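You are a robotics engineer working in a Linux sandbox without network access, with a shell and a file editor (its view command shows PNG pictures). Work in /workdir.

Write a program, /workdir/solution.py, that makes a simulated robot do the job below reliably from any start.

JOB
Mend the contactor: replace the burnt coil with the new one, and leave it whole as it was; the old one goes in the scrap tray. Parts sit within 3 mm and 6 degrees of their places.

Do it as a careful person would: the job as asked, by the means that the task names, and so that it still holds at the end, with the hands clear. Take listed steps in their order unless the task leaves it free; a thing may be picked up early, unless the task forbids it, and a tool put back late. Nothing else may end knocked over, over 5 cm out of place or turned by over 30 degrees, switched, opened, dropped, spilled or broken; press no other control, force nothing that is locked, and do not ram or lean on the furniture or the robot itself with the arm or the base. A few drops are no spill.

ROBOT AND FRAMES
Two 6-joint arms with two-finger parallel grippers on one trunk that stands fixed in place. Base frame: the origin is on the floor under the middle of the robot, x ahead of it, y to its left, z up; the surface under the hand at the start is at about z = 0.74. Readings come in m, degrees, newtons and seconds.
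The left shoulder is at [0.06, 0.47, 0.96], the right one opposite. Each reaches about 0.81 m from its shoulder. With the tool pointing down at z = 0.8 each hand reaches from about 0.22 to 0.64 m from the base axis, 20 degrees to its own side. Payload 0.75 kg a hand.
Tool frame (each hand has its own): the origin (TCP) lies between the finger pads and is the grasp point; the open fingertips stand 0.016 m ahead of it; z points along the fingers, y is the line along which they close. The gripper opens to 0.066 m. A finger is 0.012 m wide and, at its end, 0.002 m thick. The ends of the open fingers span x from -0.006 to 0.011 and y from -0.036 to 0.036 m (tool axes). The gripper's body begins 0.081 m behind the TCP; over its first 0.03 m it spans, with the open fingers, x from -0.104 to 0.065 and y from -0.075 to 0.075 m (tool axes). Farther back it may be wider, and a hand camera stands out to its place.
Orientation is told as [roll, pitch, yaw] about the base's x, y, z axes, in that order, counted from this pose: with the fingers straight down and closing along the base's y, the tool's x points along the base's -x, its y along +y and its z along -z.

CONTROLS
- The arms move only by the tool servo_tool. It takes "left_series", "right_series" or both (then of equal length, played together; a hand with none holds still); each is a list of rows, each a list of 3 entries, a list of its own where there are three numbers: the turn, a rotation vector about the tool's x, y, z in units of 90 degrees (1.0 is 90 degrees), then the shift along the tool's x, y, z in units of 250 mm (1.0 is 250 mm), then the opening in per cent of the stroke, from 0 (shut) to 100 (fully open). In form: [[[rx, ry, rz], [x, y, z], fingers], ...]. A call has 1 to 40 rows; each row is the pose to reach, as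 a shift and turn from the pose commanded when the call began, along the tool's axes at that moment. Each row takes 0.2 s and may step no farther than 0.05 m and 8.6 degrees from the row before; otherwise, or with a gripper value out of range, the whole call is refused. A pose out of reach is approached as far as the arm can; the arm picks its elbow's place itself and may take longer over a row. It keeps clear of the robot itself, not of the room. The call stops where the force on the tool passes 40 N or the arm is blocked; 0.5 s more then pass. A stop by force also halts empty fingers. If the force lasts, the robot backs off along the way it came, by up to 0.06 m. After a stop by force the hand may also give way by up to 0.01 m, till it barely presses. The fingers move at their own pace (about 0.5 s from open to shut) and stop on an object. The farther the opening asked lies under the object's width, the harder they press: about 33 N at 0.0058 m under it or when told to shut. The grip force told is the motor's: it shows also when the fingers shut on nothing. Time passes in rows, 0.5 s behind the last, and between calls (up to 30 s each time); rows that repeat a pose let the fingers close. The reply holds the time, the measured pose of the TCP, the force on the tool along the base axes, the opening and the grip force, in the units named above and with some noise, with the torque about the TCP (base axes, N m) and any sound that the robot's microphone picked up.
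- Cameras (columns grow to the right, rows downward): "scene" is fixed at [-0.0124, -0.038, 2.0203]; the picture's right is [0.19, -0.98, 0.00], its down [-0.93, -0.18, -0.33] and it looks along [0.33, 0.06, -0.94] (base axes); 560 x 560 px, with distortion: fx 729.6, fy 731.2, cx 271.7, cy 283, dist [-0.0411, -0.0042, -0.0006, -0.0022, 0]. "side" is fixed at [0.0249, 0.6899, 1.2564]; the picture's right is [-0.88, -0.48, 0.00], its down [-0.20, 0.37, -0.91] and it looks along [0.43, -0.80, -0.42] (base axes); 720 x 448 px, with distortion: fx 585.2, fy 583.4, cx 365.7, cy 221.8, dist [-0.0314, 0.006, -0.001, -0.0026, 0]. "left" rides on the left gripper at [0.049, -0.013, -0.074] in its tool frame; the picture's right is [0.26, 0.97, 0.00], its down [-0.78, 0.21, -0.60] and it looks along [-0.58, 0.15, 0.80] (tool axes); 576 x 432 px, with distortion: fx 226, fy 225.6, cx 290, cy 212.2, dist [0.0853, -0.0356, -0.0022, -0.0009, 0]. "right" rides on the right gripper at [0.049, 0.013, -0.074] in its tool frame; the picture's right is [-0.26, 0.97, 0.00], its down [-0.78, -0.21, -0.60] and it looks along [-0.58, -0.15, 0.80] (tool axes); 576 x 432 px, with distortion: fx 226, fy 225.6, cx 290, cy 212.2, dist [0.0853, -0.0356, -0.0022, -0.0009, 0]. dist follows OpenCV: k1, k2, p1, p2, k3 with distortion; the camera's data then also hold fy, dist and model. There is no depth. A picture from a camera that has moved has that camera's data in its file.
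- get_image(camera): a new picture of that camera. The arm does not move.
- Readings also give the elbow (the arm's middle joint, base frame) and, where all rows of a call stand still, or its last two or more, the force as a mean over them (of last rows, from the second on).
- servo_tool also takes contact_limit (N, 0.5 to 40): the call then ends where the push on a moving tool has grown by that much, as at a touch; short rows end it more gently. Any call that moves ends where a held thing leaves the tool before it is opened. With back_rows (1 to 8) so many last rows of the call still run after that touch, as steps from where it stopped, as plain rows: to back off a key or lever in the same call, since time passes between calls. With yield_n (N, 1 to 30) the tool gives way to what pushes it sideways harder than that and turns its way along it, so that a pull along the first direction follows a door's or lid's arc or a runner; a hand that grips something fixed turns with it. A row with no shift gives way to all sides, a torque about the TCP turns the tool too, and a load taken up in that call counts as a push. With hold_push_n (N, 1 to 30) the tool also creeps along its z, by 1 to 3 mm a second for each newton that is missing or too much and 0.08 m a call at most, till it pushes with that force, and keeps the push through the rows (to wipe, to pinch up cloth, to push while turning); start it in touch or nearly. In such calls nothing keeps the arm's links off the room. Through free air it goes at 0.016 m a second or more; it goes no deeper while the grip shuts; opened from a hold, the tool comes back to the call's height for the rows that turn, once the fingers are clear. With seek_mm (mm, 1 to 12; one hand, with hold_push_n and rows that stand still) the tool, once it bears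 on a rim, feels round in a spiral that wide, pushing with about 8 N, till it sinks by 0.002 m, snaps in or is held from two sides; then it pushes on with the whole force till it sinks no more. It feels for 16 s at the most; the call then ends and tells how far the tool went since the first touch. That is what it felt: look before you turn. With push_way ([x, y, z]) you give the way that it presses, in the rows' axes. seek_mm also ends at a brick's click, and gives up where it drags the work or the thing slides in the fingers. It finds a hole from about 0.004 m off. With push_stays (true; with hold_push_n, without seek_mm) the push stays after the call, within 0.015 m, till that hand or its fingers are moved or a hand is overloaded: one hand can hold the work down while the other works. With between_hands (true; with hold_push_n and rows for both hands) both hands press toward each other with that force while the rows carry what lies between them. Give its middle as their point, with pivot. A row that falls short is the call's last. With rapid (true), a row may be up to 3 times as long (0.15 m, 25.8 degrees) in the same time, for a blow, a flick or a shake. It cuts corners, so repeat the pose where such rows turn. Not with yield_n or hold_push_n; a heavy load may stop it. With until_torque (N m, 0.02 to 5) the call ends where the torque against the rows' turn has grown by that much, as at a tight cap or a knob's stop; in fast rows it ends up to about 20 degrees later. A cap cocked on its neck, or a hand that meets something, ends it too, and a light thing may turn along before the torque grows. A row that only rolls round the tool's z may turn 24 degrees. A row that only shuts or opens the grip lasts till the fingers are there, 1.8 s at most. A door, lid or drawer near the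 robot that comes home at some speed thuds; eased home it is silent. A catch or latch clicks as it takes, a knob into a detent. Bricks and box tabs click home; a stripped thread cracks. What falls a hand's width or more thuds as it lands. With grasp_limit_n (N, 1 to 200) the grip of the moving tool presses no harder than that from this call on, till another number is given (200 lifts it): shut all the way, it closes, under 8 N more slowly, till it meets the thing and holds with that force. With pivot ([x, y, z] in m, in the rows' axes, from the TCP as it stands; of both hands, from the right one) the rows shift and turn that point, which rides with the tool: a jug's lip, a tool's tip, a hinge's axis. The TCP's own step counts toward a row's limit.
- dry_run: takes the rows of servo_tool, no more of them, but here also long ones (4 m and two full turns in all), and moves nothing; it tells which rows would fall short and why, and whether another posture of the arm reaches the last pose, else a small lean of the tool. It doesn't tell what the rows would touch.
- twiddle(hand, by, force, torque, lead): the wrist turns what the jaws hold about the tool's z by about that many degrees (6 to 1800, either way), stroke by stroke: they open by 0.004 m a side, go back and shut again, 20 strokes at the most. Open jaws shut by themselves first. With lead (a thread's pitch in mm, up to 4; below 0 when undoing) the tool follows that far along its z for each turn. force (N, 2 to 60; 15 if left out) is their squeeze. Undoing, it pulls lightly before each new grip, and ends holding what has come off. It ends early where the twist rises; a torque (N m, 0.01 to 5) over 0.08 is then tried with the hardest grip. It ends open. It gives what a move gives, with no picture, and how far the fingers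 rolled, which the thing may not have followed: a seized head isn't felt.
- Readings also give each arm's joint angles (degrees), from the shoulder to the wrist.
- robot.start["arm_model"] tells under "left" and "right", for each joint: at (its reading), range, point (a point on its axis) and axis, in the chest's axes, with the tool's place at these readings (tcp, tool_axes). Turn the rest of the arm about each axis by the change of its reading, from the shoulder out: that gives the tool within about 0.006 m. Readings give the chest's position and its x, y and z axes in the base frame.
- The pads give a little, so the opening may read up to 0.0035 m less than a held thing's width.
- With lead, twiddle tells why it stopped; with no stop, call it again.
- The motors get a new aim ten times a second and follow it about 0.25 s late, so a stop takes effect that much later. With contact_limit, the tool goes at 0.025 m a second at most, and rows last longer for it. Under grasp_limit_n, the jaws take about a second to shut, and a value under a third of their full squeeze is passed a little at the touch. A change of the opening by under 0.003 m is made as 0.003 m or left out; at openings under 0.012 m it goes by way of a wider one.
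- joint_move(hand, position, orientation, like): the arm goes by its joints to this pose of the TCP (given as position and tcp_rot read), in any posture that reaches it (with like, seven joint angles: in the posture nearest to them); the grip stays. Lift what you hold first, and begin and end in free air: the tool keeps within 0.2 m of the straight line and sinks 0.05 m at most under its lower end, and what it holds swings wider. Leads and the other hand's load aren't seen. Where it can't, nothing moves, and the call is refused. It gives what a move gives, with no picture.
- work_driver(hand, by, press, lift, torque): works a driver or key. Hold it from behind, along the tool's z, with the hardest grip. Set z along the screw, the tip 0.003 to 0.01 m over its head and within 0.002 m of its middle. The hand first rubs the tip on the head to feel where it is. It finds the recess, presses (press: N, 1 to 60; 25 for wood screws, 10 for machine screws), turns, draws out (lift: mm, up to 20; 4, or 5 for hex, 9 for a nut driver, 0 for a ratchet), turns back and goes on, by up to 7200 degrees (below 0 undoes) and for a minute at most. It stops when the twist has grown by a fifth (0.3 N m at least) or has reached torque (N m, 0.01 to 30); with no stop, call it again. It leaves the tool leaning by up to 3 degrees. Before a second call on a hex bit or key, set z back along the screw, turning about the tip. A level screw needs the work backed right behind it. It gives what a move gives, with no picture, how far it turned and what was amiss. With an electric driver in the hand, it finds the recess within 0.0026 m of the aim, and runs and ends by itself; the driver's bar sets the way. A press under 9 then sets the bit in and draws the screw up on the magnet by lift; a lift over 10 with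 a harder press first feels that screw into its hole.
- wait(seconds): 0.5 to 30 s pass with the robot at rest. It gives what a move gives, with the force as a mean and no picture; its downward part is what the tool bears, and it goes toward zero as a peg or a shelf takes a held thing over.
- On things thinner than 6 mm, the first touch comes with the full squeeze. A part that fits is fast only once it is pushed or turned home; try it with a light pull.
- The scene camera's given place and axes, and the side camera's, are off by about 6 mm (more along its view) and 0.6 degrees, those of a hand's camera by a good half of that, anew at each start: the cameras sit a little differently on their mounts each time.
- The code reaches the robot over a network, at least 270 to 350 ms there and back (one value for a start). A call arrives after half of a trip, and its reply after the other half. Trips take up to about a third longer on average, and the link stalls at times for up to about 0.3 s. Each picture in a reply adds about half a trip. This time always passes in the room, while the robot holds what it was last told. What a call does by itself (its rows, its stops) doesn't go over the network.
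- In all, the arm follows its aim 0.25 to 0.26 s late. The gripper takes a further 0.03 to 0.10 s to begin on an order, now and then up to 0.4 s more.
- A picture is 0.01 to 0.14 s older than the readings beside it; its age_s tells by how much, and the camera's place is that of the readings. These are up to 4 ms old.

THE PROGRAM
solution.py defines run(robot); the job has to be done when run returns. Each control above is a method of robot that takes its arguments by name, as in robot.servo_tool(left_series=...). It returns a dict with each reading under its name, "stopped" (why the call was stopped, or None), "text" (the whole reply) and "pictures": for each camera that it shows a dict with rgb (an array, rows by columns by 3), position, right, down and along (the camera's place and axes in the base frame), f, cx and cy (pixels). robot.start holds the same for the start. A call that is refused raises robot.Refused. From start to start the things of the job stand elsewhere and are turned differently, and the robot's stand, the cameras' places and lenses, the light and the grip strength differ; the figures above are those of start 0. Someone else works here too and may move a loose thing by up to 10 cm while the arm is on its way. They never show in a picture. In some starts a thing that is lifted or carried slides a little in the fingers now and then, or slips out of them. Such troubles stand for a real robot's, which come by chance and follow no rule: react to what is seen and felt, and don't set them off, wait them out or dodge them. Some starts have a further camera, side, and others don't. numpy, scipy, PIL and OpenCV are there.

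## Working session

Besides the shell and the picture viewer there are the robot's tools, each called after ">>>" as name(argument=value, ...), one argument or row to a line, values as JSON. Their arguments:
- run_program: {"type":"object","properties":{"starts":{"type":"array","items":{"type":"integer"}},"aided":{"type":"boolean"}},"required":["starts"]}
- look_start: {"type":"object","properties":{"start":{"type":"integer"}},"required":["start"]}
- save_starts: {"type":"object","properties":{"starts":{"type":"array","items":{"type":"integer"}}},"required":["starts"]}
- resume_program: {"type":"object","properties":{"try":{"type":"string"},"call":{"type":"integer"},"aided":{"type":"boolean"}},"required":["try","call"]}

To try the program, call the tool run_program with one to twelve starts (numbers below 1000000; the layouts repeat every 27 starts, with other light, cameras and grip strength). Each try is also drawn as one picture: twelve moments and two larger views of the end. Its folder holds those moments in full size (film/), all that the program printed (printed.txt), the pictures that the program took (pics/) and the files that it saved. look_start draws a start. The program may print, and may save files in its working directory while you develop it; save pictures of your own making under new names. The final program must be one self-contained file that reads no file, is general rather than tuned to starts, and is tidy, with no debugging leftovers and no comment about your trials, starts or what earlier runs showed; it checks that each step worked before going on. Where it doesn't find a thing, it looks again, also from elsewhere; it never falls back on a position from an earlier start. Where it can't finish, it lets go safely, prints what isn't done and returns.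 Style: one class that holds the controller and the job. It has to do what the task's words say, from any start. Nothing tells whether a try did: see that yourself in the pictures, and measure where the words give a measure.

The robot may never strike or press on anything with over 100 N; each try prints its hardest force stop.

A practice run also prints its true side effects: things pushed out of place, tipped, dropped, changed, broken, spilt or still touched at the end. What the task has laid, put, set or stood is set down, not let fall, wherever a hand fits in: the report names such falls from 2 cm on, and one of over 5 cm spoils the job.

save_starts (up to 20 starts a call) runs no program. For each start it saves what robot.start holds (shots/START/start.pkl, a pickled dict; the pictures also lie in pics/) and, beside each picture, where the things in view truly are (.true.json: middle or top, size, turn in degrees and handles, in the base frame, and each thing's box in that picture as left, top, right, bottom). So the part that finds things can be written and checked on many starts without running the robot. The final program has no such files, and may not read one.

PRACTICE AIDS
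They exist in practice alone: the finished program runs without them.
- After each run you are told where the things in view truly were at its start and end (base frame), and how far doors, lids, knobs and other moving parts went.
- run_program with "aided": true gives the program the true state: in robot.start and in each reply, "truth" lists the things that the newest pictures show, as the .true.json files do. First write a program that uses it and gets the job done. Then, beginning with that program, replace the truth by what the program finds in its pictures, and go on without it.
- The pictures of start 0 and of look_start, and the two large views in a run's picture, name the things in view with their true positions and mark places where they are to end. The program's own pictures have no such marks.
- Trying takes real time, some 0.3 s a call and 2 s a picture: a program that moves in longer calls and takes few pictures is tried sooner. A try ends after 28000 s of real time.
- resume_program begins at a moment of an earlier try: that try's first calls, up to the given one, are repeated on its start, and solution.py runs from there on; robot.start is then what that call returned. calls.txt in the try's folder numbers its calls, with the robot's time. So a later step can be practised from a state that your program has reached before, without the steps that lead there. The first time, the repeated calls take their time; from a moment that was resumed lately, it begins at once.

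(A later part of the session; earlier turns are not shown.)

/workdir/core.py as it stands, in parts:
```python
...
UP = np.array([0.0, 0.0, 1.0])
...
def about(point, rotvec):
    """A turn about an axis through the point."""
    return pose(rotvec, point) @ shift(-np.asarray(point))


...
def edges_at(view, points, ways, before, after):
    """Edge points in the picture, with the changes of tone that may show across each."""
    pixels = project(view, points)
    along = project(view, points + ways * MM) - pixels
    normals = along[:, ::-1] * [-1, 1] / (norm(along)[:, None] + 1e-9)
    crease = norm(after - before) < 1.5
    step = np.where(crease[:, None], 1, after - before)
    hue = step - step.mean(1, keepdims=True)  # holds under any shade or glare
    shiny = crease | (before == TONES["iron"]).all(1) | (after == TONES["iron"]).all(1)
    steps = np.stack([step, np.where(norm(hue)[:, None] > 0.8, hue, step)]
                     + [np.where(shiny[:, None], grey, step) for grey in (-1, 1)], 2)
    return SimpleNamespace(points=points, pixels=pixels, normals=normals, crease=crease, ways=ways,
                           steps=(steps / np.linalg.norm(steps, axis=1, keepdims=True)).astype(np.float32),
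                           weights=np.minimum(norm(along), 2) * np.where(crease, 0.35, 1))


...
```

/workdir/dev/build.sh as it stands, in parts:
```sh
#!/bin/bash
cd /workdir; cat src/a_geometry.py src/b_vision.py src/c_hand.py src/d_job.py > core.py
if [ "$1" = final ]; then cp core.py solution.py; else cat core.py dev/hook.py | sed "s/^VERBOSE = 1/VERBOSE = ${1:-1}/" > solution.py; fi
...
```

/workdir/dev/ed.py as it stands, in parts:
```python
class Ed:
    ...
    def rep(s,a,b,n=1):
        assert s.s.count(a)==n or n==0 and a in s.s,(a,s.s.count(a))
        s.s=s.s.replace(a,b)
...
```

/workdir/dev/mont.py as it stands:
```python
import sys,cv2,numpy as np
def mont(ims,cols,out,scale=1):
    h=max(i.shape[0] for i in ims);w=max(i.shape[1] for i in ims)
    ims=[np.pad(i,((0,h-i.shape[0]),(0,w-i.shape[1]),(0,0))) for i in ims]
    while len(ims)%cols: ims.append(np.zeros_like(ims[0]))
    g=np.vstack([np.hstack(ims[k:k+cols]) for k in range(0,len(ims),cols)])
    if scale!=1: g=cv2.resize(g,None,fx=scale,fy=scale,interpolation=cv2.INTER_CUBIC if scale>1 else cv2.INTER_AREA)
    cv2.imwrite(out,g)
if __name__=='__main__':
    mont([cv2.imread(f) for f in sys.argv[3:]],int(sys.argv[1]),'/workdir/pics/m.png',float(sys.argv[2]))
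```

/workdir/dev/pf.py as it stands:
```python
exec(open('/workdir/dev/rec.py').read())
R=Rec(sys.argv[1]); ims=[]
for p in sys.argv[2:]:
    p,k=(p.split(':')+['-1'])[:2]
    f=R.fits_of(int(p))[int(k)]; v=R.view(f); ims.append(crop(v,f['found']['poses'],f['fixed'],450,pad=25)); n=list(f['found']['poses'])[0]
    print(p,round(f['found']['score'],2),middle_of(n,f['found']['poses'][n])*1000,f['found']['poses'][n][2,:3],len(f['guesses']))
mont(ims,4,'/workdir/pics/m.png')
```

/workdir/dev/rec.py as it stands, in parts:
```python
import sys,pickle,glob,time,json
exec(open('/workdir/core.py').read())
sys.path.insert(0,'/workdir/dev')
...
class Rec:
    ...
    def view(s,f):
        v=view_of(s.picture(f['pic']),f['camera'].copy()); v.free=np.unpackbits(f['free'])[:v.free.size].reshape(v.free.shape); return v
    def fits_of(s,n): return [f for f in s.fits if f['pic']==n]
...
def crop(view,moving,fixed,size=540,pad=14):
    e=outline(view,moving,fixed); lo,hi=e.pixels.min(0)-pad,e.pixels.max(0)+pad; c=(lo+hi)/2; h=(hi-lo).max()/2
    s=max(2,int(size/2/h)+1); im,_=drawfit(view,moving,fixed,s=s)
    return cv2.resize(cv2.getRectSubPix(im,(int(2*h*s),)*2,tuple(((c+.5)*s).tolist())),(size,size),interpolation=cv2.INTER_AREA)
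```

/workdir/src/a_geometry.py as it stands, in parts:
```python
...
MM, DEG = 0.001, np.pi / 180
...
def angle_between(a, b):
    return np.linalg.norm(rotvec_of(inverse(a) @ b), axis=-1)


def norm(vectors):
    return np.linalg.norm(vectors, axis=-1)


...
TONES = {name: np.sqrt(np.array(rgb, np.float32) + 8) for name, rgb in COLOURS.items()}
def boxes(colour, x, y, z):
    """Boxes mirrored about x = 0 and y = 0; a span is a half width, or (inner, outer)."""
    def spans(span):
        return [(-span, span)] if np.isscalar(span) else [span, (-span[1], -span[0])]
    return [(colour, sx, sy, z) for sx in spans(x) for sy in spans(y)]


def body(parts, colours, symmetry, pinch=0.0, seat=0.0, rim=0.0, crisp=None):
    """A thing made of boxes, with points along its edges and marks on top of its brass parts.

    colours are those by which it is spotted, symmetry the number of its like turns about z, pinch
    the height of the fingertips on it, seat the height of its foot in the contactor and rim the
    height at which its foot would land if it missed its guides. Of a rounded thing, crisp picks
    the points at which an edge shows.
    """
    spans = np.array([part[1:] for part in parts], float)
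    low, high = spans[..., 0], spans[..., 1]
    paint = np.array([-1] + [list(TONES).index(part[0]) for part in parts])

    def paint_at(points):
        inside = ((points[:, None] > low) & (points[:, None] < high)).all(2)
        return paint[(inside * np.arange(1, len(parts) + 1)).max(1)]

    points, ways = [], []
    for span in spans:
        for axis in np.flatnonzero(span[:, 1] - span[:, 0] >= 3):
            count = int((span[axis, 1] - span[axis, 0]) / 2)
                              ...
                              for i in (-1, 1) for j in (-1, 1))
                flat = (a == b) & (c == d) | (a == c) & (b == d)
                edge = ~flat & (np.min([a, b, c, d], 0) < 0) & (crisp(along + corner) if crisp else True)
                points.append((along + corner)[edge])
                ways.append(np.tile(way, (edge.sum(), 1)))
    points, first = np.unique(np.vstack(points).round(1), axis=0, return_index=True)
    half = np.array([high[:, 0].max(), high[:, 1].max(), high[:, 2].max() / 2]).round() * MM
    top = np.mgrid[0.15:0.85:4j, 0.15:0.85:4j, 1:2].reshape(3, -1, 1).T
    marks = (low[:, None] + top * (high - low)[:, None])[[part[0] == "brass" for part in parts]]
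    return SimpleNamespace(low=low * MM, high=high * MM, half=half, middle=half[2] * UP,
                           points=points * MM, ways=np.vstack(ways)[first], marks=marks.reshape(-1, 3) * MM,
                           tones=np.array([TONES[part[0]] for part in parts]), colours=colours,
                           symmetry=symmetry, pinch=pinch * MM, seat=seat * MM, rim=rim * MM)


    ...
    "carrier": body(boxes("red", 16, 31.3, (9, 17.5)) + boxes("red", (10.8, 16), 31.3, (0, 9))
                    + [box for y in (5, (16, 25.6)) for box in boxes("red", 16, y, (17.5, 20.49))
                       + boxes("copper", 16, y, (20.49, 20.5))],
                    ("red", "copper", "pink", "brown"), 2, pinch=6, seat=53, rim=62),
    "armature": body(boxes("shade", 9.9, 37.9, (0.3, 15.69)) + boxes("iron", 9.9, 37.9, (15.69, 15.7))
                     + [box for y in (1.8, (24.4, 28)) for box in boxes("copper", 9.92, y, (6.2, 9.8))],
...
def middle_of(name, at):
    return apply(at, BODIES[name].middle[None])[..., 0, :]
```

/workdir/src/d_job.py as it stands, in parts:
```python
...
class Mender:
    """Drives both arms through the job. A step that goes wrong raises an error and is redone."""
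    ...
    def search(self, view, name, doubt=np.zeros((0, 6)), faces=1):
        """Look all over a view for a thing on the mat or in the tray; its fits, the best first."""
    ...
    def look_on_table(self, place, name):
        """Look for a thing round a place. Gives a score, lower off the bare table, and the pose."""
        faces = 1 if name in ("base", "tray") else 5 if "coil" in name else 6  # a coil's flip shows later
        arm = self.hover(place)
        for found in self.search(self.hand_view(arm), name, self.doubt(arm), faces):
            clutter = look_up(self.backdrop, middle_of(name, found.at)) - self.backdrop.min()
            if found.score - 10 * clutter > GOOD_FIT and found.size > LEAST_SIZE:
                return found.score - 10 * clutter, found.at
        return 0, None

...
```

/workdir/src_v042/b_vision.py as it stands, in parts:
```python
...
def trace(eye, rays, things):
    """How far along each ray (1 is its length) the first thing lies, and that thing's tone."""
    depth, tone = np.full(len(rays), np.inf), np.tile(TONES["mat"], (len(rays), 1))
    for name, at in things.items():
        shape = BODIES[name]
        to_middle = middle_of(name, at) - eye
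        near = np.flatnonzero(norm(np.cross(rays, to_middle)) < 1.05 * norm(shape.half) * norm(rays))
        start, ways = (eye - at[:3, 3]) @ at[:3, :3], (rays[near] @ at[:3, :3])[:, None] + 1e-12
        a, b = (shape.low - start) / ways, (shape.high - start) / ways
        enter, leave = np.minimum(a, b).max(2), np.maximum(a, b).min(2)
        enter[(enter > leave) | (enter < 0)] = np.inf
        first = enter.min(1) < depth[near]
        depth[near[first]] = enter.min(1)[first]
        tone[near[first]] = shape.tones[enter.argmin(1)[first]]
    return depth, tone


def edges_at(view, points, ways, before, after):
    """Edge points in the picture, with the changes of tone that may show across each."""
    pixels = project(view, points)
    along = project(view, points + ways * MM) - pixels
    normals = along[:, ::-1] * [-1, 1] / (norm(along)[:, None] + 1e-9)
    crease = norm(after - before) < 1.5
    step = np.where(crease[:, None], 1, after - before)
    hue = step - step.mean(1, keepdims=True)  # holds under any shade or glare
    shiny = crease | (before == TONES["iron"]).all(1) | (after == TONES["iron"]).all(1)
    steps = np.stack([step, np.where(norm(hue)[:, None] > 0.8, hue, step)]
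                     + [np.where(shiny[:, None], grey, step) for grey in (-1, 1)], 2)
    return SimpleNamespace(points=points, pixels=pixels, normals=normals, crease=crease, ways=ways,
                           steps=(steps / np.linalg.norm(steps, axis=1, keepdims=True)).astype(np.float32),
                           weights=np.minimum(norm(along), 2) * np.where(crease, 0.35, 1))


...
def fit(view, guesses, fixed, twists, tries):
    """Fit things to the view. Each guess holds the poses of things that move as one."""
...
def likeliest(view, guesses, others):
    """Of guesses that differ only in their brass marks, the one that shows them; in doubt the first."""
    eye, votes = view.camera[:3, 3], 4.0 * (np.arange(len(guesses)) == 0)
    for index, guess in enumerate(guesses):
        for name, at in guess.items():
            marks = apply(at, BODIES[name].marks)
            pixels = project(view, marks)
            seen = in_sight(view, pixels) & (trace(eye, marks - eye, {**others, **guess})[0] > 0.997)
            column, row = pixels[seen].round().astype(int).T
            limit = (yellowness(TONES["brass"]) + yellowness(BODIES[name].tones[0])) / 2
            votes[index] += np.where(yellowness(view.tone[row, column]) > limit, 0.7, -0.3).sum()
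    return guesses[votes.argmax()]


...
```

View /workdir/pics/m.png

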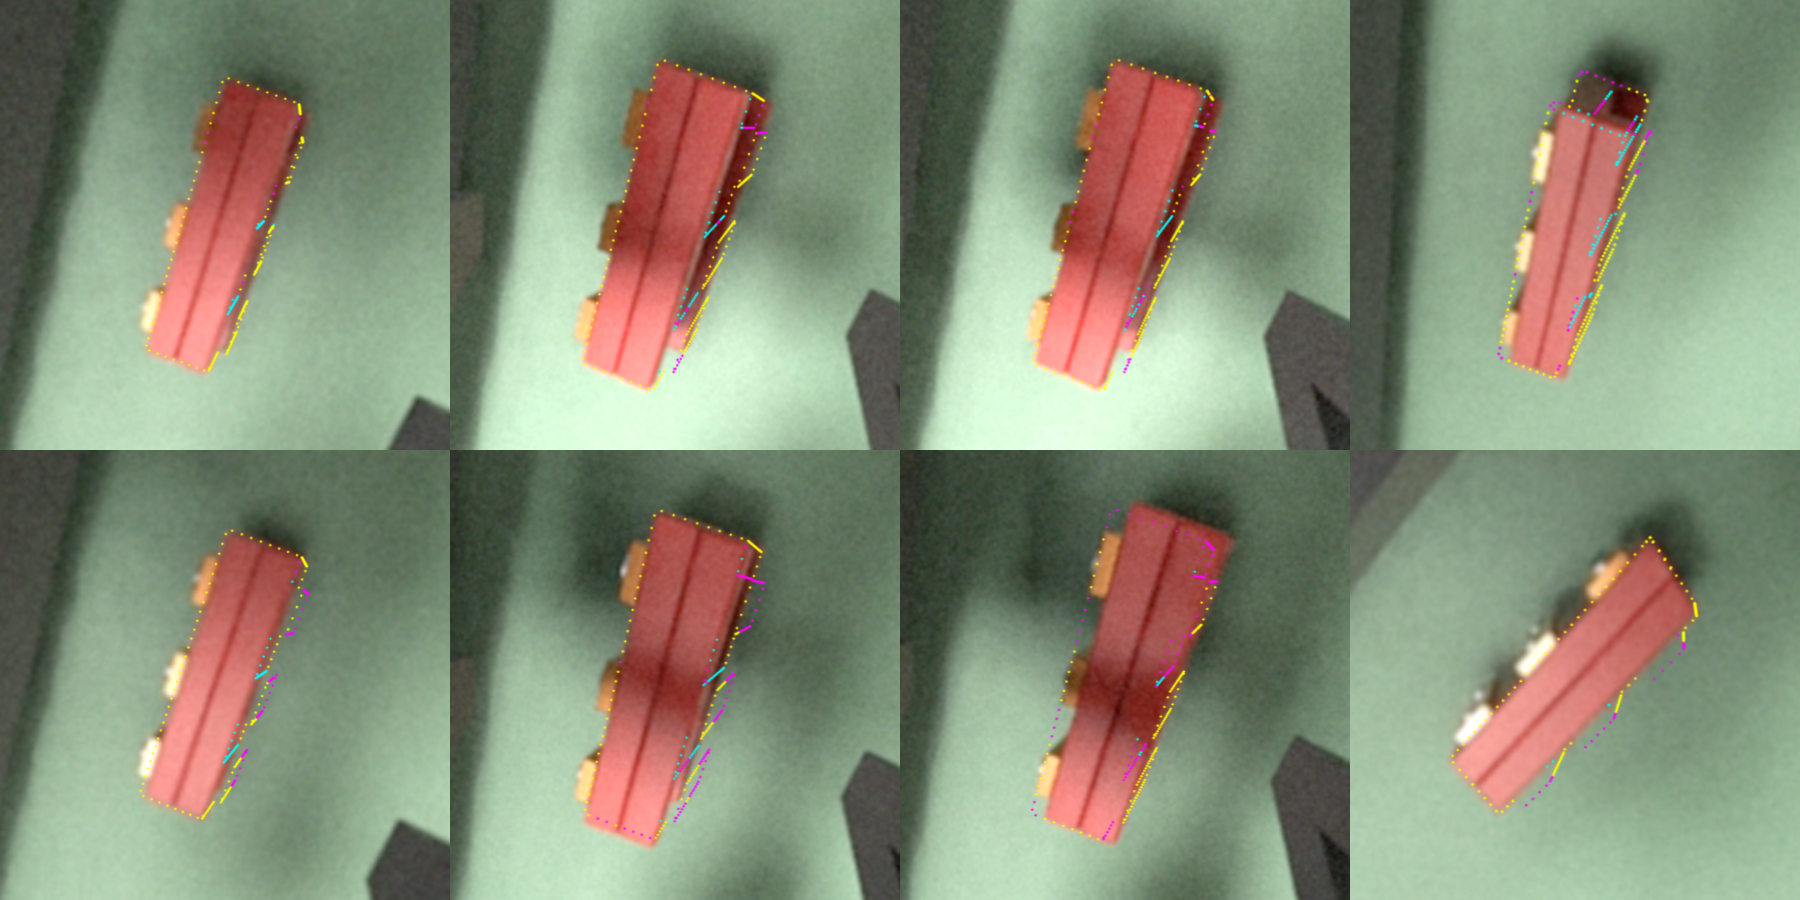

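```bash
cd /workdir; grep -v '^     mv\|^   fit\|mount' runs/042_start160/log.txt | sed -n '/armature left the/,$p' | cut -c1-200 | head -40; python3 dev/pf.py 042_start160 39:0 45 46 47
```

```text
Trouble: the armature left the fingers.
  t=399 p38 SEARCH armature 0.65/86 [360.23 297.93] up=[0. 0. 1.]; 0.64/86 [360.26 297.14] up=[0. 0. 1.]; 0.51/80 [600.95 -54.53] up=[0. 0. 1.];
  t=403 p39 SEARCH armature 0.67/179 [365.57 293.31] up=[0. 0. 1.]; 0.66/179 [365.7  293.31] up=[0. 0. 1.]; 0.61/193 [363.32 293.29] up=[1. 0. 0.];
  t=412 p40 SEARCH armature 0.76/164 [450.91 439.76] up=[0. 0. 1.]; 0.75/163 [452.15 441.43] up=[0. 0. 1.]; 0.79/21 [361.86 267.29] up=[0. 1. 0.];
Trouble: the armature can't be taken as it lies.
  t=432 p41 SEARCH armature 0.65/86 [360.14 297.85] up=[0. 0. 1.]; 0.66/86 [360.2  297.05] up=[0. 0. 1.]; 0.52/80 [612.18 -56.62] up=[0. 0. 1.];
  t=436 p42 SEARCH armature 0.68/181 [366.12 294.12] up=[0. 0. 1.]; 0.68/181 [366.18 294.11] up=[0. 0. 1.]; 0.60/194 [363.81 294.22] up=[1. 0. 0.];
  t=447 p43 SEARCH armature 0.66/122 [547.46 445.08] up=[ 0.  0. -1.]; 0.57/142 [773.54 305.06] up=[ 0. -1.  0.]; 0.55/132 [685.99 324.94] up=[ 0. -1.  0.];
  t=455 p44 SEARCH armature 0.67/182 [366.28 293.67] up=[0. 0. 1.]; 0.66/182 [366.4  293.65] up=[0. 0. 1.]; 0.60/195 [364.   293.79] up=[1. 0. 0.];
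t=455 call 222 p45 PLAN armature->seat left via=seat up=[0. 0. 1.]>[0. 0. 1.] from [366.09 294.78 764.16] lean 10 span 0.336 roll 77 to [502.67 153.43 810.26] lean 10 span 0.527 roll 60
Trouble: the armature is not where it was expected.
  t=481 p48 SEARCH armature 0.64/86 [360.14 297.8 ] up=[0. 0. 1.]; 0.65/86 [360.23 297.1 ] up=[0. 0. 1.]; 0.50/77 [613.54 -56.89] up=[0. 0. 1.];
  t=485 p49 SEARCH armature 0.67/181 [365.13 294.03] up=[0. 0. 1.]; 0.67/181 [365.16 294.06] up=[0. 0. 1.]; 0.59/195 [362.81 294.24] up=[1. 0. 0.];
  t=494 p50 SEARCH armature 0.61/203 [363.64 293.96] up=[1. 0. 0.]; 0.65/188 [365.97 293.88] up=[0. 0. 1.]; 0.61/203 [363.74 293.94] up=[1. 0. 0.];
  t=503 p51 SEARCH armature 0.67/181 [365.99 293.01] up=[0. 0. 1.]; 0.67/181 [366.13 292.97] up=[0. 0. 1.]; 0.60/194 [363.89 293.19] up=[1. 0. 0.];
t=503 call 240 p52 PLAN armature->seat left via=seat up=[0. 0. 1.]>[0. 0. 1.] from [365.97 293.67 764.16] lean 10 span 0.336 roll 77 to [502.67 153.43 810.26] lean 10 span 0.527 roll 60
Trouble: the armature is not where it was expected.
  t=528 p54 SEARCH armature 0.64/86 [360.19 297.85] up=[0. 0. 1.]; 0.61/86 [359.84 297.12] up=[0. 0. 1.]; 0.52/80 [600.3  -54.38] up=[0. 0. 1.];
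  t=532 p55 SEARCH armature 0.68/180 [365.65 293.34] up=[0. 0. 1.]; 0.68/180 [365.71 293.38] up=[0. 0. 1.]; 0.60/193 [363.47 293.53] up=[1. 0. 0.];
  t=541 p56 SEARCH armature 0.65/187 [365.93 293.33] up=[0. 0. 1.]; 0.66/186 [365.87 293.42] up=[0. 0. 1.]; 0.60/201 [363.65 293.53] up=[1. 0. 0.];
  t=550 p57 SEARCH armature 0.60/195 [363.93 293.6 ] up=[1. 0. 0.]; 0.65/182 [366.   293.48] up=[0. 0. 1.]; 0.60/195 [363.93 293.56] up=[1. 0. 0.];
t=550 call 256 p58 PLAN armature->seat left via=seat up=[0. 0. 1.]>[0. 0. 1.] from [365.62 294.   764.16] lean 10 span 0.336 roll 77 to [502.67 153.43 810.26] lean 10 span 0.527 roll 60
Trouble: the armature is not where it was expected.
  t=575 p60 SEARCH armature 0.61/86 [360.19 297.91] up=[0. 0. 1.]; 0.61/86 [360.   297.17] up=[0. 0. 1.]; 0.53/80 [613.37 -56.83] up=[0. 0. 1.];
  t=580 p61 SEARCH armature 0.68/181 [366.57 294.65] up=[0. 0. 1.]; 0.67/181 [366.66 294.67] up=[0. 0. 1.]; 0.61/193 [364.39 294.56] up=[1. 0. 0.];
  t=589 p62 SEARCH armature 0.66/186 [365.75 293.61] up=[0. 0. 1.]; 0.66/186 [365.83 293.61] up=[0. 0. 1.]; 0.62/200 [363.36 293.85] up=[1. 0. 0.];
  t=598 p63 SEARCH armature 0.67/181 [365.66 293.56] up=[0. 0. 1.]; 0.61/189 [361.92 293.35] up=[0. 0. 1.]; 0.60/195 [363.31 293.76] up=[1. 0. 0.];
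t=598 call 272 p64 PLAN armature->seat left via=seat up=[0. 0. 1.]>[0. 0. 1.] from [366.54 295.32 764.16] lean 10 span 0.336 roll 78 to [502.67 153.43 810.26] lean 10 span 0.527 roll 60
  t=618 descend touch=True e=[ 1.03 -0.1  21.14] F=[-5.6, 5.3, 24.5]
  t=621 descend touch=False e=[ 0.63 -0.4  -0.02] F=[-5.7, 2.4, 4.7]
  t=623 grip 15.5 F=[-3.2, 0.4, 5.9] skew=[ 0.57 -4.65 -1.64] off=[0.37 1.26 1.45]
Trouble: the armature is not between the fingers.
  t=633 p66 SEARCH armature 0.64/86 [363.73 298.  ] up=[0. 0. 1.]; 0.63/86 [363.73 297.28] up=[0. 0. 1.]; 0.61/80 [616.34 -57.37] up=[0. 0. 1.];
  t=637 p67 SEARCH armature 0.61/194 [366.96 293.93] up=[1. 0. 0.]; 0.61/195 [366.98 294.17] up=[1. 0. 0.]; 0.66/60 [263.02 142.55] up=[ 0.  0. -1.];
  t=647 p68 SEARCH armature 0.63/186 [369.7  294.42] up=[0. 0. 1.]; 0.63/185 [369.86 294.43] up=[0. 0. 1.]; 0.59/199 [367.59 294.42] up=[1. 0. 0.];
  t=655 p69 SEARCH armature 0.61/193 [367.08 292.74] up=[1. 0. 0.]; 0.61/193 [367.13 292.69] up=[1. 0. 0.]; 0.61/193 [367.16 292.74] up=[1. 0. 0.];
  t=670 p70 SEARCH armature 0.82/33 [570.79 269.16] up=[ 0. -1.  0.]; 0.46/122 [518.41  75.27] up=[0. 0. 1.]; 0.51/39 [ 758.   -130.45] up=[ 0.  0. -1.];
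t=670 call 301 p71 PLAN armature->seat left via=seat up=[0. 0. 1.]>[0. 0. 1.] from [369.66 295.08 764.16] lean 10 span 0.339 roll 77 to [502.67 153.43 810.26] lean 10 span 0.527 roll 60
  t=697 descend touch=True e=[ 1.12 -0.42 21.06] F=[-4.0, 3.5, 27.3]
  t=700 descend touch=False e=[ 0.32  1.28 -1.46] F=[-8.3, 4.0, 4.4]
39 0.61 [363.32 293.29 752.01] [1.   0.02 0.01] 72
45 0.51 [364.04 291.15 748.05] [ 0. -0.  1.] 1
46 0.45 [363.94 287.68 748.23] [ 0. -0.  1.] 1
47 0.42 [363.68 288.21 748.03] [ 0. -0.  1.] 1
```

View /workdir/pics/m.png

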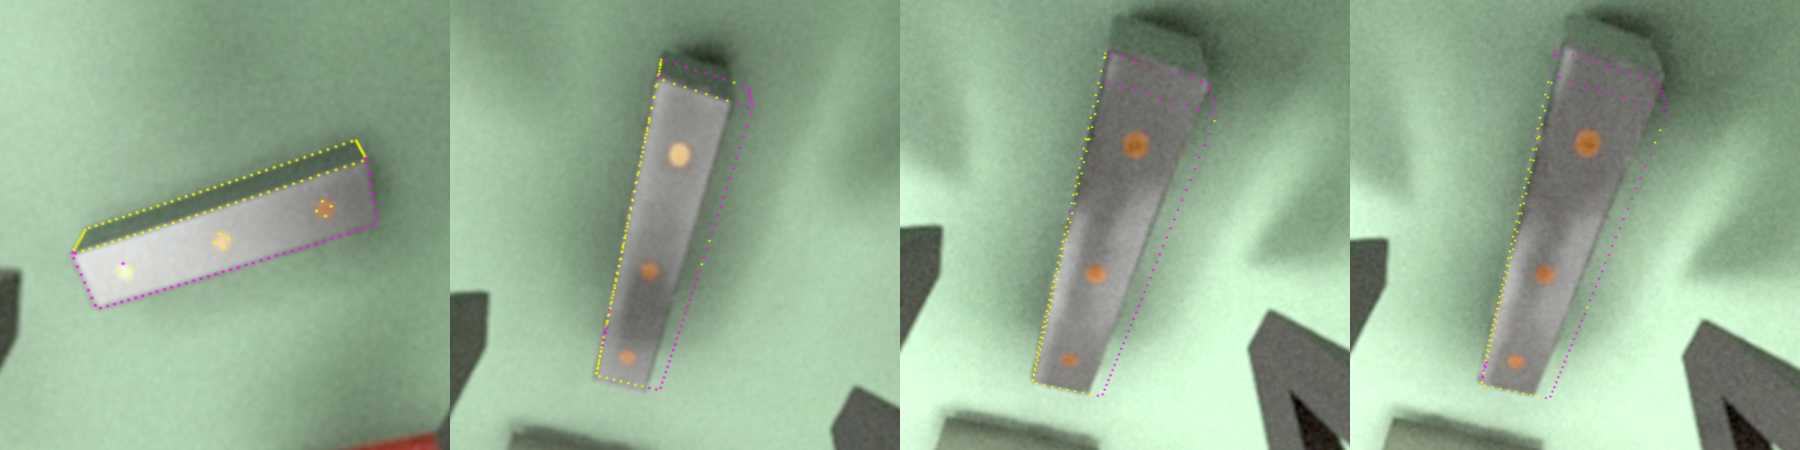

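```bash
cd /workdir; ls dev; cat dev/ed.py; grep -l 'regress\|refit' dev/*.py; python3 - <<'E'
exec(open('/workdir/dev/ed.py').read())
with Ed('src/a_geometry.py') as e:
    e.rep('''    """A thing made of boxes, with points along its edges and marks on top of its brass parts.

    colours are those''','''    """A thing made of boxes, with points along its edges and marks on top of its brass parts.

    A box of two colours is shiny: its level faces show the first, and its flanks mirror the second.
    colours are those''')
    e.rep('''    low, high = spans[..., 0], spans[..., 1]
    paint = np.array([-1] + [list(TONES).index(part[0]) for part in parts])
''','''    low, high, coats = spans[..., 0], spans[..., 1], [part[0] for part in parts]
    paint = np.array([-1] + [coats.index(coat) for coat in coats])
''')
    e.rep('''[[part[0] == "brass" for part in parts]]
''','''[[coat == "brass" for coat in coats]]
    tones = np.array([[TONES[coat.split("/")[face]] for face in (0, -1)] for coat in coats])
''')
    e.rep('''tones=np.array([TONES[part[0]] for part in parts]), colours=colours,
                           symmetry=symmetry, pinch=pinch * MM, seat=seat * MM, rim=rim * MM)''','''tones=tones, colours=colours, symmetry=symmetry,
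                           pinch=pinch * MM, seat=seat * MM, rim=rim * MM)''')
    e.rep('''                    + [box for y in (5, (16, 25.6)) for box in boxes("red", 16, y, (17.5, 20.49))
                       + boxes("copper", 16, y, (20.49, 20.5))],
''','''                    + [box for y in (5, (16, 25.6)) for box in boxes("copper/red", 16, y, (17.5, 20.5))],
''')
    e.rep('''boxes("shade", 9.9, 37.9, (0.3, 15.69)) + boxes("iron", 9.9, 37.9, (15.69, 15.7))''','''boxes("iron/shade", 9.9, 37.9, (0.3, 15.7))''')
with Ed('src/b_vision.py') as e:
    e.rep('''        first = enter.min(1) < depth[near]
        depth[near[first]] = enter.min(1)[first]
        tone[near[first]] = shape.tones[enter.argmin(1)[first]]
''','''        first = np.flatnonzero(enter.min(1) < depth[near])
        hit = first, enter[first].argmin(1)
        flank = np.abs(at[2, np.minimum(a[hit], b[hit]).argmax(1)]) < 0.7
        depth[near[first]], tone[near[first]] = enter[hit], shape.tones[hit[1], flank.astype(int)]
''')
    e.rep('BODIES[name].tones[0])','BODIES[name].tones[0, 0])')
E
dev/build.sh 2
cat > dev/regress.py <<'E'
# usage: regress.py 'GLOB' name1,name2 [every]
exec(open('/workdir/dev/rec.py').read())
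import collections
names=sys.argv[2].split(','); every=int(sys.argv[3]) if len(sys.argv)>3 else 1
out=collections.defaultdict(list); k=0
for d in sorted(glob.glob('/workdir/runs/'+sys.argv[1])):
    R=Rec(d.split('/')[-1]); last=None
    for f in R.fits:
        ns=list(f['guesses'][0])
        if not f['found'] or not set(ns)&set(names) or len(f['guesses'])>4 or f['found']['score']<.4: continue
        k+=1
        if k%every: continue
        if last is None or last[0]!=f['pic']: last=(f['pic'],R.view(f))
        v=last[1]; v.camera=f['camera'].copy(); v.free=np.unpackbits(f['free'])[:v.free.size].reshape(v.free.shape)
        g=fit(v,f['guesses'],f['fixed'],f['twists'],f['tries']); n=ns[-1]
        if not g: print('NONE',d[-12:],f['pic'],ns); continue
        a,b=f['found']['poses'][n],g.poses[n]; dist=norm(middle_of(n,a)-middle_of(n,b))*1000; ang=angle_between(a,b)/DEG
        kind=('base+' if 'base' in ns else '')+n+':'+str(f['tries'])+'/'+str(len(f['twists']))
        out[kind].append((f['found']['score'],g.score,dist,ang))
        if dist>2 or ang>2 or g.score<f['found']['score']-.1: print(d[-12:],f['pic'],kind,f"{f['found']['score']:.2f}->{g.score:.2f} d={dist:.1f} a={ang:.1f}",flush=True)
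for kind,v in sorted(out.items()):
    v=np.array(v); print(f'{kind:26s} n={len(v):3d} old {v[:,0].mean():.2f} min {v[:,0].min():.2f} new {v[:,1].mean():.2f} min {v[:,1].min():.2f} d med {np.median(v[:,2]):.2f} 90% {np.percentile(v[:,2],90):.2f} ang 90% {np.percentile(v[:,3],90):.2f}')
E
time python3 dev/regress.py '041_start1[34]*' carrier,armature
```

```text
ba.py
base.pkl
base.py
build.sh
bundle.py
c1.py
c2.py
c3.py
c4.py
c5.py
c6.py
c7.py
c8.py
chaos.py
ctl0.py
ed.py
emb.py
f1.py
f2.py
fit0.py
fixed.txt
full.py
g1.py
geo.py
hook.py
ins.py
k1.py
k2.py
k3.py
k4.py
k5.py
k6.py
k7.py
lf.py
lk.py
lk2.py
lk3.py
log.sh
m1.py
m2.py
m3.py
m4.py
m5.py
m6.py
m7.py
maps.pkl
mont.py
moved.py
p1.py
p2.py
p3.py
p4.py
p5.py
p6.py
p7.py
pf.py
pol.py
poses006.pkl
q1.py
q2.py
q3.py
q4.py
q5.py
q6.py
q7.py
q8.py
rec.py
regress.py
replay.py
resume.py
s1.py
s2.py
sh.py
slips.py
snaps.py
so.pkl
so1.py
so2.py
so3.py
t1.py
t10.py
t11.py
t13.py
t14.py
t15.py
t2.py
t20.py
t21.py
t22.py
t23.py
t24.py
t25.py
t3.py
t4.py
t5.py
t6.py
t7.py
t8.py
t9.py
tr1.py
v1.py
v2.py
v3.py
v4.py
zoom.py
class Ed:
    def __init__(s,p): s.p='/workdir/'+p; s.s=open(s.p).read()
    def __enter__(s): return s
    def __exit__(s,t,*a):
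        if t is None: open(s.p,'w').write(s.s)
    def rep(s,a,b,n=1):
        assert s.s.count(a)==n or n==0 and a in s.s,(a,s.s.count(a))
        s.s=s.s.replace(a,b)
    def between(s,a,b,new):
        i=s.s.index(a);j=s.s.index(b,i);s.s=s.s[:i]+new+s.s[j:]
1509 core.py
041_start141 30 armature:40/6 0.78->0.78 d=1.1 a=2.1
armature:1/6               n= 40 old 0.63 min 0.41 new 0.63 min 0.41 d med 0.00 90% 0.00 ang 90% 0.00
armature:12/6              n= 48 old 0.71 min 0.46 new 0.71 min 0.46 d med 0.00 90% 0.00 ang 90% 0.00
armature:30/12             n= 30 old 0.73 min 0.52 new 0.73 min 0.52 d med 0.00 90% 0.00 ang 90% 0.00
armature:40/6              n= 58 old 0.75 min 0.47 new 0.75 min 0.47 d med 0.00 90% 0.00 ang 90% 0.00
armature:6/6               n= 10 old 0.76 min 0.60 new 0.76 min 0.60 d med 0.00 90% 0.00 ang 90% 0.00
base+armature:1/6          n= 40 old 0.68 min 0.53 new 0.68 min 0.53 d med 0.00 90% 0.00 ang 90% 0.00
base+armature:24/6         n= 36 old 0.83 min 0.71 new 0.83 min 0.71 d med 0.00 90% 0.00 ang 90% 0.00
base+burnt coil:24/6       n= 61 old 0.82 min 0.67 new 0.82 min 0.68 d med 0.00 90% 0.02 ang 90% 0.02
base+carrier:24/6          n= 36 old 0.80 min 0.71 new 0.80 min 0.71 d med 0.00 90% 0.00 ang 90% 0.00
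base+cover:24/6            n=  2 old 0.95 min 0.92 new 0.95 min 0.92 d med 0.00 90% 0.00 ang 90% 0.00
carrier:1/6                n= 45 old 0.68 min 0.41 new 0.69 min 0.42 d med 0.00 90% 0.00 ang 90% 0.00
carrier:12/6               n= 46 old 0.74 min 0.59 new 0.74 min 0.59 d med 0.02 90% 0.03 ang 90% 0.06
carrier:30/12              n= 30 old 0.85 min 0.71 new 0.86 min 0.72 d med 0.03 90% 0.08 ang 90% 0.12
carrier:40/6               n= 56 old 0.75 min 0.59 new 0.76 min 0.60 d med 0.03 90% 0.07 ang 90% 0.11
carrier:6/6                n= 10 old 0.76 min 0.68 new 0.76 min 0.67 d med 0.01 90% 0.02 ang 90% 0.05
real	3m16.938s
user	3m16.169s
sys	0m3.240s
```

```bash
cd /workdir; python3 - <<'E'
exec(open('/workdir/dev/ed.py').read())
with Ed('src/d_job.py') as e:
    e.rep('''        faces = 1 if name in ("base", "tray") else 5 if "coil" in name else 6  # a coil's flip shows later
''','''        faces = dict(base=1, tray=1, cover=6, carrier=6).get(name, 5)  # the rest look alike upside down
''')
E
dev/build.sh 2
cat > dev/srch.py <<'E'
# usage: srch.py RUN:name:p,p,p ...
exec(open('/workdir/dev/rec.py').read())
ims=[]
for a in sys.argv[1:]:
    run,name,pics=a.split(':'); R=Rec(run)
    for p in map(int,pics.split(',')):
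        f=[f for f in R.fits_of(p) if name in f['guesses'][0]][0]; v=R.view(f)
        m=Mender.__new__(Mender); m.things=dict(f['fixed']); m.arms=[]
        fs=m.search(v,name,f['twists'][:-7],dict(cover=6,carrier=6).get(name,5))
        print(run,p,*[f'{g.score:.2f}/{g.size:.0f} {middle_of(name,g.at)[:2]*1000} up={g.at[2,:3].round()} z->{g.at[:3,2].round(1)};' for g in fs],flush=True)
        if fs: ims.append(crop(v,fs[0].poses,f['fixed'],360,pad=20))
mont(ims,5,'/workdir/pics/m.png')
E
time python3 dev/srch.py 042_start154:carrier:8,9,10,11,38,39,46,47 042_start160:armature:39,40,42,43,50,67,68
```

```text
1509 core.py
042_start154 8 0.71/208 [228.2  207.01] up=[1. 0. 0.] z->[-1. -0.  0.]; 0.70/194 [229.25 206.78] up=[1. 0. 0.] z->[-1. -0.  0.]; 0.69/184 [229.25 206.63] up=[1. 0. 0.] z->[-1. -0.  0.]; 0.17/15 [365.34 -66.26] up=[-1.  0.  0.] z->[-0.3  1.   0. ];
042_start154 9 0.86/147 [223.92 204.  ] up=[1. 0. 0.] z->[-1. -0.  0.]; 0.88/147 [223.67 203.65] up=[1. 0. 0.] z->[-1. -0.  0.]; 0.84/148 [224.35 204.64] up=[1. 0. 0.] z->[-1. -0.  0.];
042_start154 10 0.59/214 [230.05 207.35] up=[1. 0. 0.] z->[-1. -0.  0.]; 0.57/223 [229.21 207.03] up=[1. 0. 0.] z->[-1. -0.  0.]; 0.58/216 [229.58 206.7 ] up=[1. 0. 0.] z->[-1. -0.  0.]; 0.22/8 [349.18 -86.57] up=[-1.  0.  0.] z->[0.5 0.9 0. ];
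042_start154 11 0.65/182 [228.15 206.38] up=[1. 0. 0.] z->[-1. -0.  0.]; 0.64/182 [228.25 206.46] up=[1. 0. 0.] z->[-1. -0.  0.]; 0.64/182 [228.56 205.62] up=[1. 0. 0.] z->[-1.  0.  0.]; 0.26/41 [388.74 -66.94] up=[0. 1. 0.] z->[ 1.  -0.2  0. ];
042_start154 38 0.63/201 [226.8  211.25] up=[1. 0. 0.] z->[-1. -0.  0.]; 0.62/202 [226.85 211.12] up=[1. 0. 0.] z->[-1. -0.  0.]; 0.62/198 [226.78 211.42] up=[1. 0. 0.] z->[-1. -0.  0.]; 0.43/70 [ 380.01 -100.06] up=[1. 0. 0.] z->[ 0.9 -0.5  0. ];
042_start154 39 0.61/205 [227.28 210.89] up=[1. 0. 0.] z->[-1. -0.  0.]; 0.60/199 [227.4  210.72] up=[1. 0. 0.] z->[-1. -0.  0.]; 0.59/200 [227.29 211.09] up=[1. 0. 0.] z->[-1. -0.  0.]; 0.53/61 [ 381.27 -100.81] up=[1. 0. 0.] z->[ 0.9 -0.5  0. ];
042_start154 46 0.62/218 [224.07 210.99] up=[1. 0. 0.] z->[-1. -0.  0.]; 0.60/208 [224.13 210.84] up=[1. 0. 0.] z->[-1. -0.  0.]; 0.58/192 [224.08 210.92] up=[1. 0. 0.] z->[-1. -0.  0.]; 0.30/40 [374.   -97.72] up=[-1.  0.  0.] z->[-0.7  0.7  0. ];
042_start154 47 0.62/218 [224.11 210.83] up=[1. 0. 0.] z->[-1. -0.  0.]; 0.62/204 [224.04 210.65] up=[1. 0. 0.] z->[-1. -0.  0.]; 0.62/203 [224.06 210.62] up=[1. 0. 0.] z->[-1. -0.  0.]; 0.38/60 [ 380.78 -103.83] up=[1. 0. 0.] z->[ 1.  -0.3  0. ];
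042_start160 39 0.90/189 [363.83 293.2 ] up=[1. 0. 0.] z->[-1. -0.  0.]; 0.91/189 [363.95 293.13] up=[1. 0. 0.] z->[-1. -0.  0.]; 0.90/190 [363.76 293.24] up=[1. 0. 0.] z->[-1. -0.  0.];
042_start160 40 0.76/164 [450.91 439.76] up=[0. 0. 1.] z->[0. 0. 1.]; 0.75/163 [452.15 441.43] up=[0. 0. 1.] z->[0. 0. 1.]; 0.48/42 [367.   269.61] up=[ 0. -1.  0.] z->[-1. -0.  0.];
042_start160 42 0.91/190 [364.44 293.95] up=[-1.  0.  0.] z->[1. 0. 0.]; 0.91/191 [364.54 293.96] up=[1. 0. 0.] z->[-1. -0.  0.]; 0.91/190 [364.41 294.  ] up=[-1.  0.  0.] z->[1. 0. 0.];
042_start160 43 0.63/135 [523.28 444.3 ] up=[ 0. -1.  0.] z->[-1. -0.  0.]; 0.55/76 [687.21 322.29] up=[0. 0. 1.] z->[0. 0. 1.]; 0.53/56 [773.54 320.28] up=[0. 0. 1.] z->[0. 0. 1.];
042_start160 50 0.87/198 [364.33 293.61] up=[1. 0. 0.] z->[-1. -0.  0.]; 0.86/198 [364.46 293.53] up=[-1.  0.  0.] z->[1. 0. 0.]; 0.86/198 [364.44 293.58] up=[-1.  0.  0.] z->[1. 0. 0.];
042_start160 67 0.92/191 [367.6  293.87] up=[1. 0. 0.] z->[-1. -0.  0.]; 0.89/191 [367.42 293.92] up=[1. 0. 0.] z->[-1. -0.  0.]; 0.48/89 [262.74 145.44] up=[0. 0. 1.] z->[0. 0. 1.];
042_start160 68 0.86/195 [368.15 294.32] up=[-1.  0.  0.] z->[1. 0. 0.]; 0.87/195 [368.07 294.28] up=[-1.  0.  0.] z->[1.  0.1 0. ]; 0.86/195 [368.23 294.29] up=[-1.  0.  0.] z->[1. 0. 0.];
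real	1m33.640s
user	1m38.352s
sys	0m2.007s
```

View /workdir/pics/m.png

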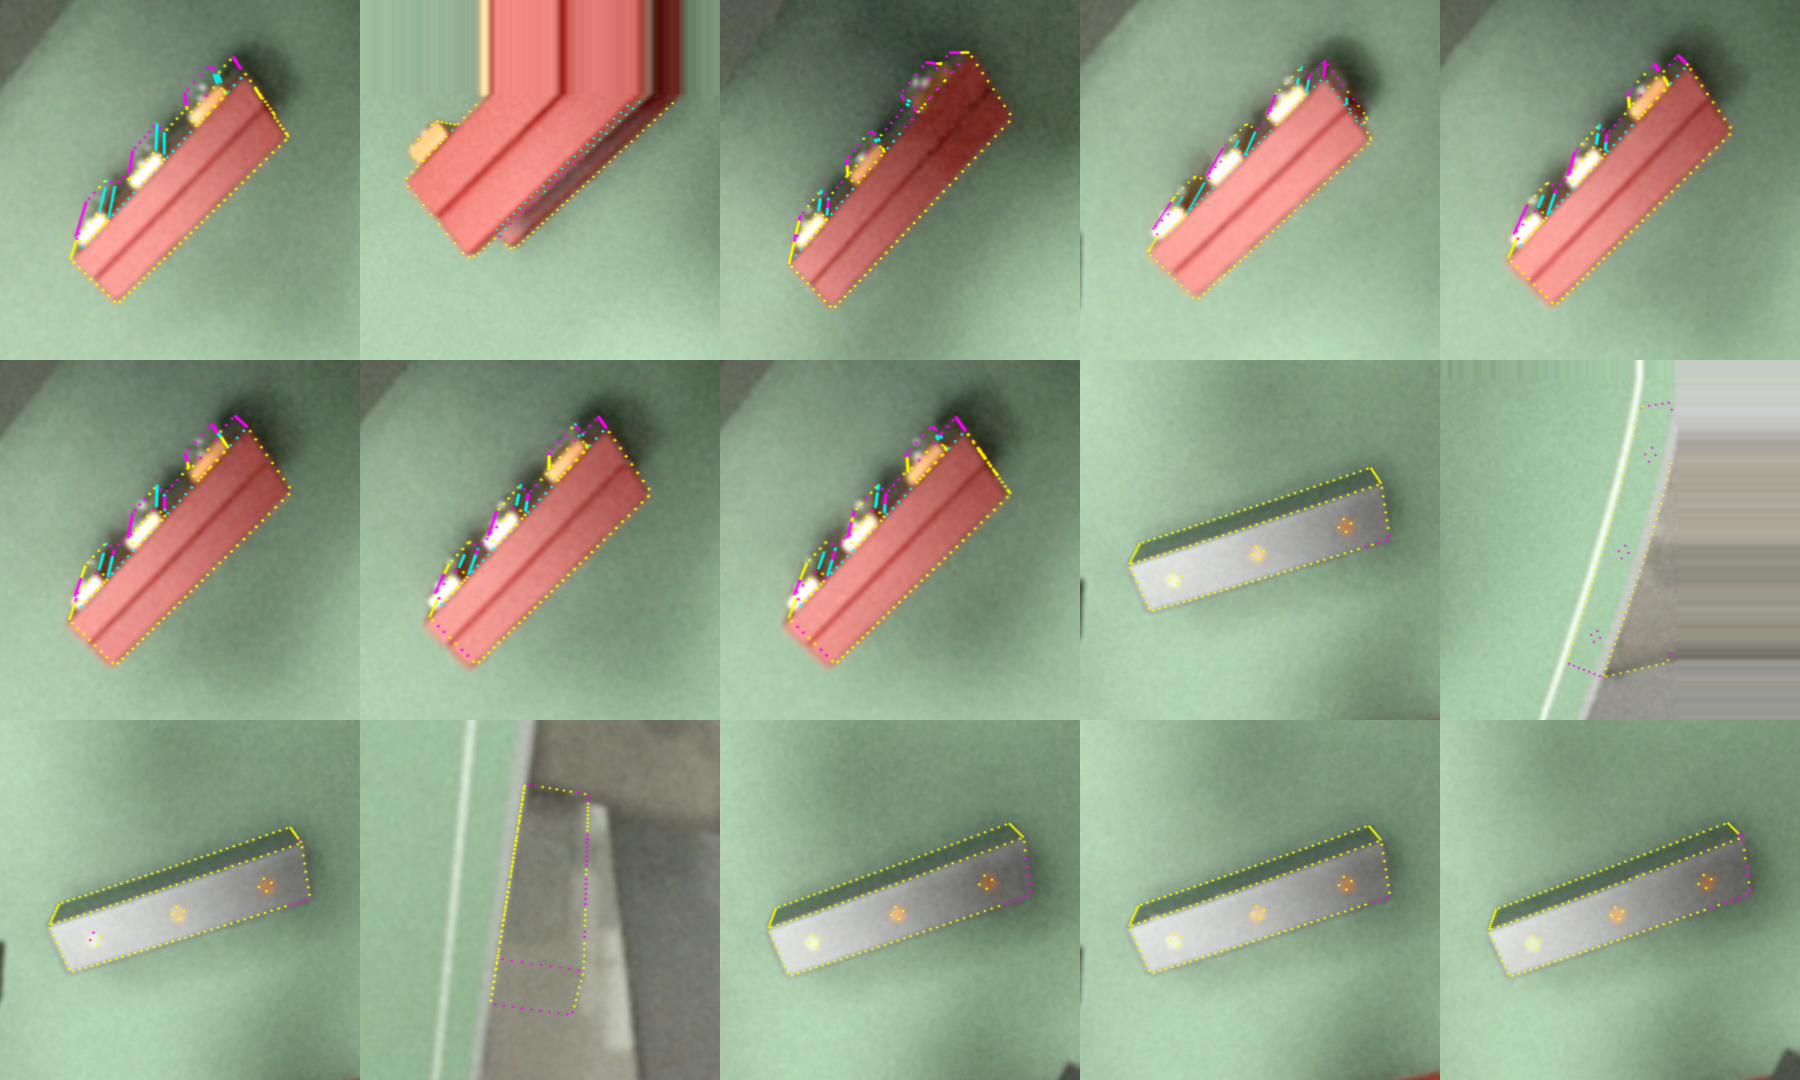

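```bash
cd /workdir; cat > dev/u1.py <<'E'
exec(open('/workdir/dev/rec.py').read())
src=open('/workdir/core.py').read()
side=[];up=[]
R=Rec('042_start154')
for p in (8,10,11,38,39,46):
    f=[f for f in R.fits_of(p) if 'carrier' in f['guesses'][0]][0]; v=R.view(f)
    m=Mender.__new__(Mender); m.things=dict(f['fixed']); m.arms=[]
    g=m.search(v,'carrier',f['twists'][:-7],6)[0]; side.append((v,[g.poses],f['fixed'],f['twists']*.3,6))
at=g.at
for p in (34,35,36,44,69,70,71):
    f=R.fits_of(p)[-1]; v=R.view(f); a=f['found']['poses']['carrier']; a=a@about(8.75*MM*UP,(np.pi,0,0)); side.append((v,[{'carrier':a}],f['fixed'],f['twists'],30))
for run in ('041_start140','041_start145','041_start150'):
    R=Rec(run); seen=set()
    for f in R.fits:
        if list(f['guesses'][0])==['carrier'] and f['tries'] in (12,30) and f['pic'] not in seen:
            seen.add(f['pic']); up.append((R.view(f),f['guesses'],f['fixed'],f['twists'],f['tries']))
for coat in ('copper/red','copper/brown','copper/shade','copper'):
  for shiny in (0,1):
    s=src.replace('"copper/red"',repr(coat))
    if shiny: s=s.replace('shiny = crease |','shiny = (before == TONES["copper"]).all(1) | (after == TONES["copper"]).all(1) | crease |')
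    G={}; exec(s,G)
    a=np.array([G['fit'](*x).score for x in side]); b=np.array([G['fit'](*x).score for x in up])
    print(coat,shiny,'side',a.mean().round(3),a,'up',b.mean().round(3),b.min().round(2),flush=True)
E
time python3 dev/u1.py
```

```text
copper/red 0 side 0.714 [0.71 0.58 0.65 0.63 0.6  0.61 0.81 0.75 0.63 0.82 0.9  0.82 0.74] up 0.75 0.03
copper/red 1 side 0.744 [0.73 0.65 0.76 0.68 0.65 0.66 0.81 0.76 0.64 0.82 0.92 0.84 0.75] up 0.773 0.05
copper/brown 0 side 0.721 [0.7  0.64 0.63 0.63 0.61 0.61 0.82 0.76 0.64 0.83 0.9  0.84 0.77] up 0.654 0.03
copper/brown 1 side 0.739 [0.71 0.66 0.74 0.68 0.63 0.64 0.82 0.76 0.64 0.82 0.92 0.84 0.75] up 0.671 0.04
copper/shade 0 side 0.722 [0.7  0.64 0.62 0.63 0.6  0.61 0.81 0.76 0.64 0.85 0.9  0.84 0.77] up 0.58 0.03
copper/shade 1 side 0.738 [0.71 0.66 0.74 0.67 0.63 0.64 0.82 0.76 0.64 0.82 0.93 0.84 0.75] up 0.634 0.02
copper 0 side 0.714 [0.69 0.59 0.65 0.63 0.59 0.62 0.81 0.75 0.64 0.83 0.91 0.84 0.75] up 0.606 0.04
copper 1 side 0.736 [0.7  0.65 0.71 0.66 0.64 0.67 0.81 0.75 0.63 0.83 0.93 0.84 0.74] up 0.753 0.04
real	1m30.297s
user	1m34.113s
sys	0m1.758s
```

```bash
cd /workdir; python3 - <<'E'
exec(open('/workdir/dev/ed.py').read())
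with Ed('src/b_vision.py') as e:
    e.rep('''    shiny = crease | (before == TONES["iron"]).all(1) | (after == TONES["iron"]).all(1)
''','''    metals = [(tone == TONES[metal]).all(1) for tone in (before, after) for metal in ("iron", "copper")]
    shiny = crease | np.any(metals, 0)
''')
E
dev/build.sh 2; grep PERCH runs/0[34]*/log.txt | awk -F'[:/]' '{print $2, $4}' | awk '{printf "%s %s %s %s | ", $1,$3,$5,$NF} END {print ""}' | fold -w 220
```

```text
1510 core.py
033_start138 p21 new 0.00 | 033_start99 p23 burnt 0.00 | 036_start120 p5 cover 0.98 | 036_start120 p10 cover 0.98 | 036_start120 p15 cover 0.98 | 036_start120 p20 cover 0.98 | 036_start120 p25 cover 0.98 | 036_start120 p
30 cover 0.69 | 036_start120 p37 cover 0.97 | 036_start120 p42 cover 0.97 | 036_start120 p47 cover 0.98 | 036_start120 p52 cover 0.98 | 036_start120 p57 cover 0.98 | 036_start121 p16 burnt 0.00 | 036_start121 p32 burnt 0
.00 | 036_start121 p48 burnt 0.00 | 036_start121 p64 burnt 0.00 | 036_start121 p80 burnt 0.00 | 036_start121 p96 burnt 0.00 | 036_start121 p112 burnt 0.00 | 036_start121 p128 burnt 0.00 | 036_start121 p144 burnt 0.00 | 0
36_start121 p160 burnt 0.00 | 036_start121 p176 burnt 0.00 | 037_start120 p2 cover 0.98 | 039_start121 p1 burnt 0.00 | 039_start121 p6 burnt 0.00 | 039_start121 p18 burnt 0.00 | 039_start121 p23 burnt 0.00 | 039_start121
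 p35 burnt 0.00 | 039_start121 p40 burnt 0.00 | 039_start121 p52 burnt 0.00 | 039_start121 p57 burnt 0.00 | 039_start121 p69 burnt 0.00 | 039_start121 p74 burnt 0.00 | 039_start121 p86 burnt 0.00 | 039_start121 p92 burnt
 0.57 | 039_start121 p95 burnt 0.00 | 039_start121 p101 burnt 0.58 | 039_start121 p108 burnt 0.00 | 039_start121 p109 burnt 0.00 | 039_start121 p126 burnt 0.00 | 039_start121 p127 burnt 0.00 | 039_start121 p139 burnt 0.0
0 | 039_start121 p150 burnt 0.00 | 039_start121 p151 burnt 0.00 | 040_start127 p21 new 0.00 | 040_start128 p5 cover 0.95 | 040_start128 p10 cover 0.96 | 041_start149 p5 cover 0.96 | 042_start154 p12 carrier 0.00 | 042_st
art154 p43 carrier 0.65 | 042_start154 p51 carrier 0.64 | 042_start154 p59 carrier 0.68 | 042_start154 p67 carrier 0.55 | 042_start154 p68 carrier 0.00 | 042_start154 p78 carrier 0.64 | 042_start154 p88 carrier 0.65 | 04
2_start154 p96 carrier 0.68 | 042_start154 p106 carrier 0.64 | 042_start154 p116 carrier 0.66 | 042_start154 p126 carrier 0.68 | 042_start157 p16 burnt 0.00 | 042_start157 p21 burnt 0.00 | 042_start157 p33 burnt 0.00 | 0
42_start157 p38 burnt 0.00 | 042_start157 p50 burnt 0.00 | 042_start157 p55 burnt 0.00 | 042_start159 p17 burnt 0.61 | 042_start160 p5 cover 0.91 | 042_start160 p85 armature 0.71 | 042_start160 p91 armature 0.00 | 042_st
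art160 p93 armature 0.58 | 042_start160 p101 armature 0.66 | 042_start160 p108 armature 0.68 | 
```

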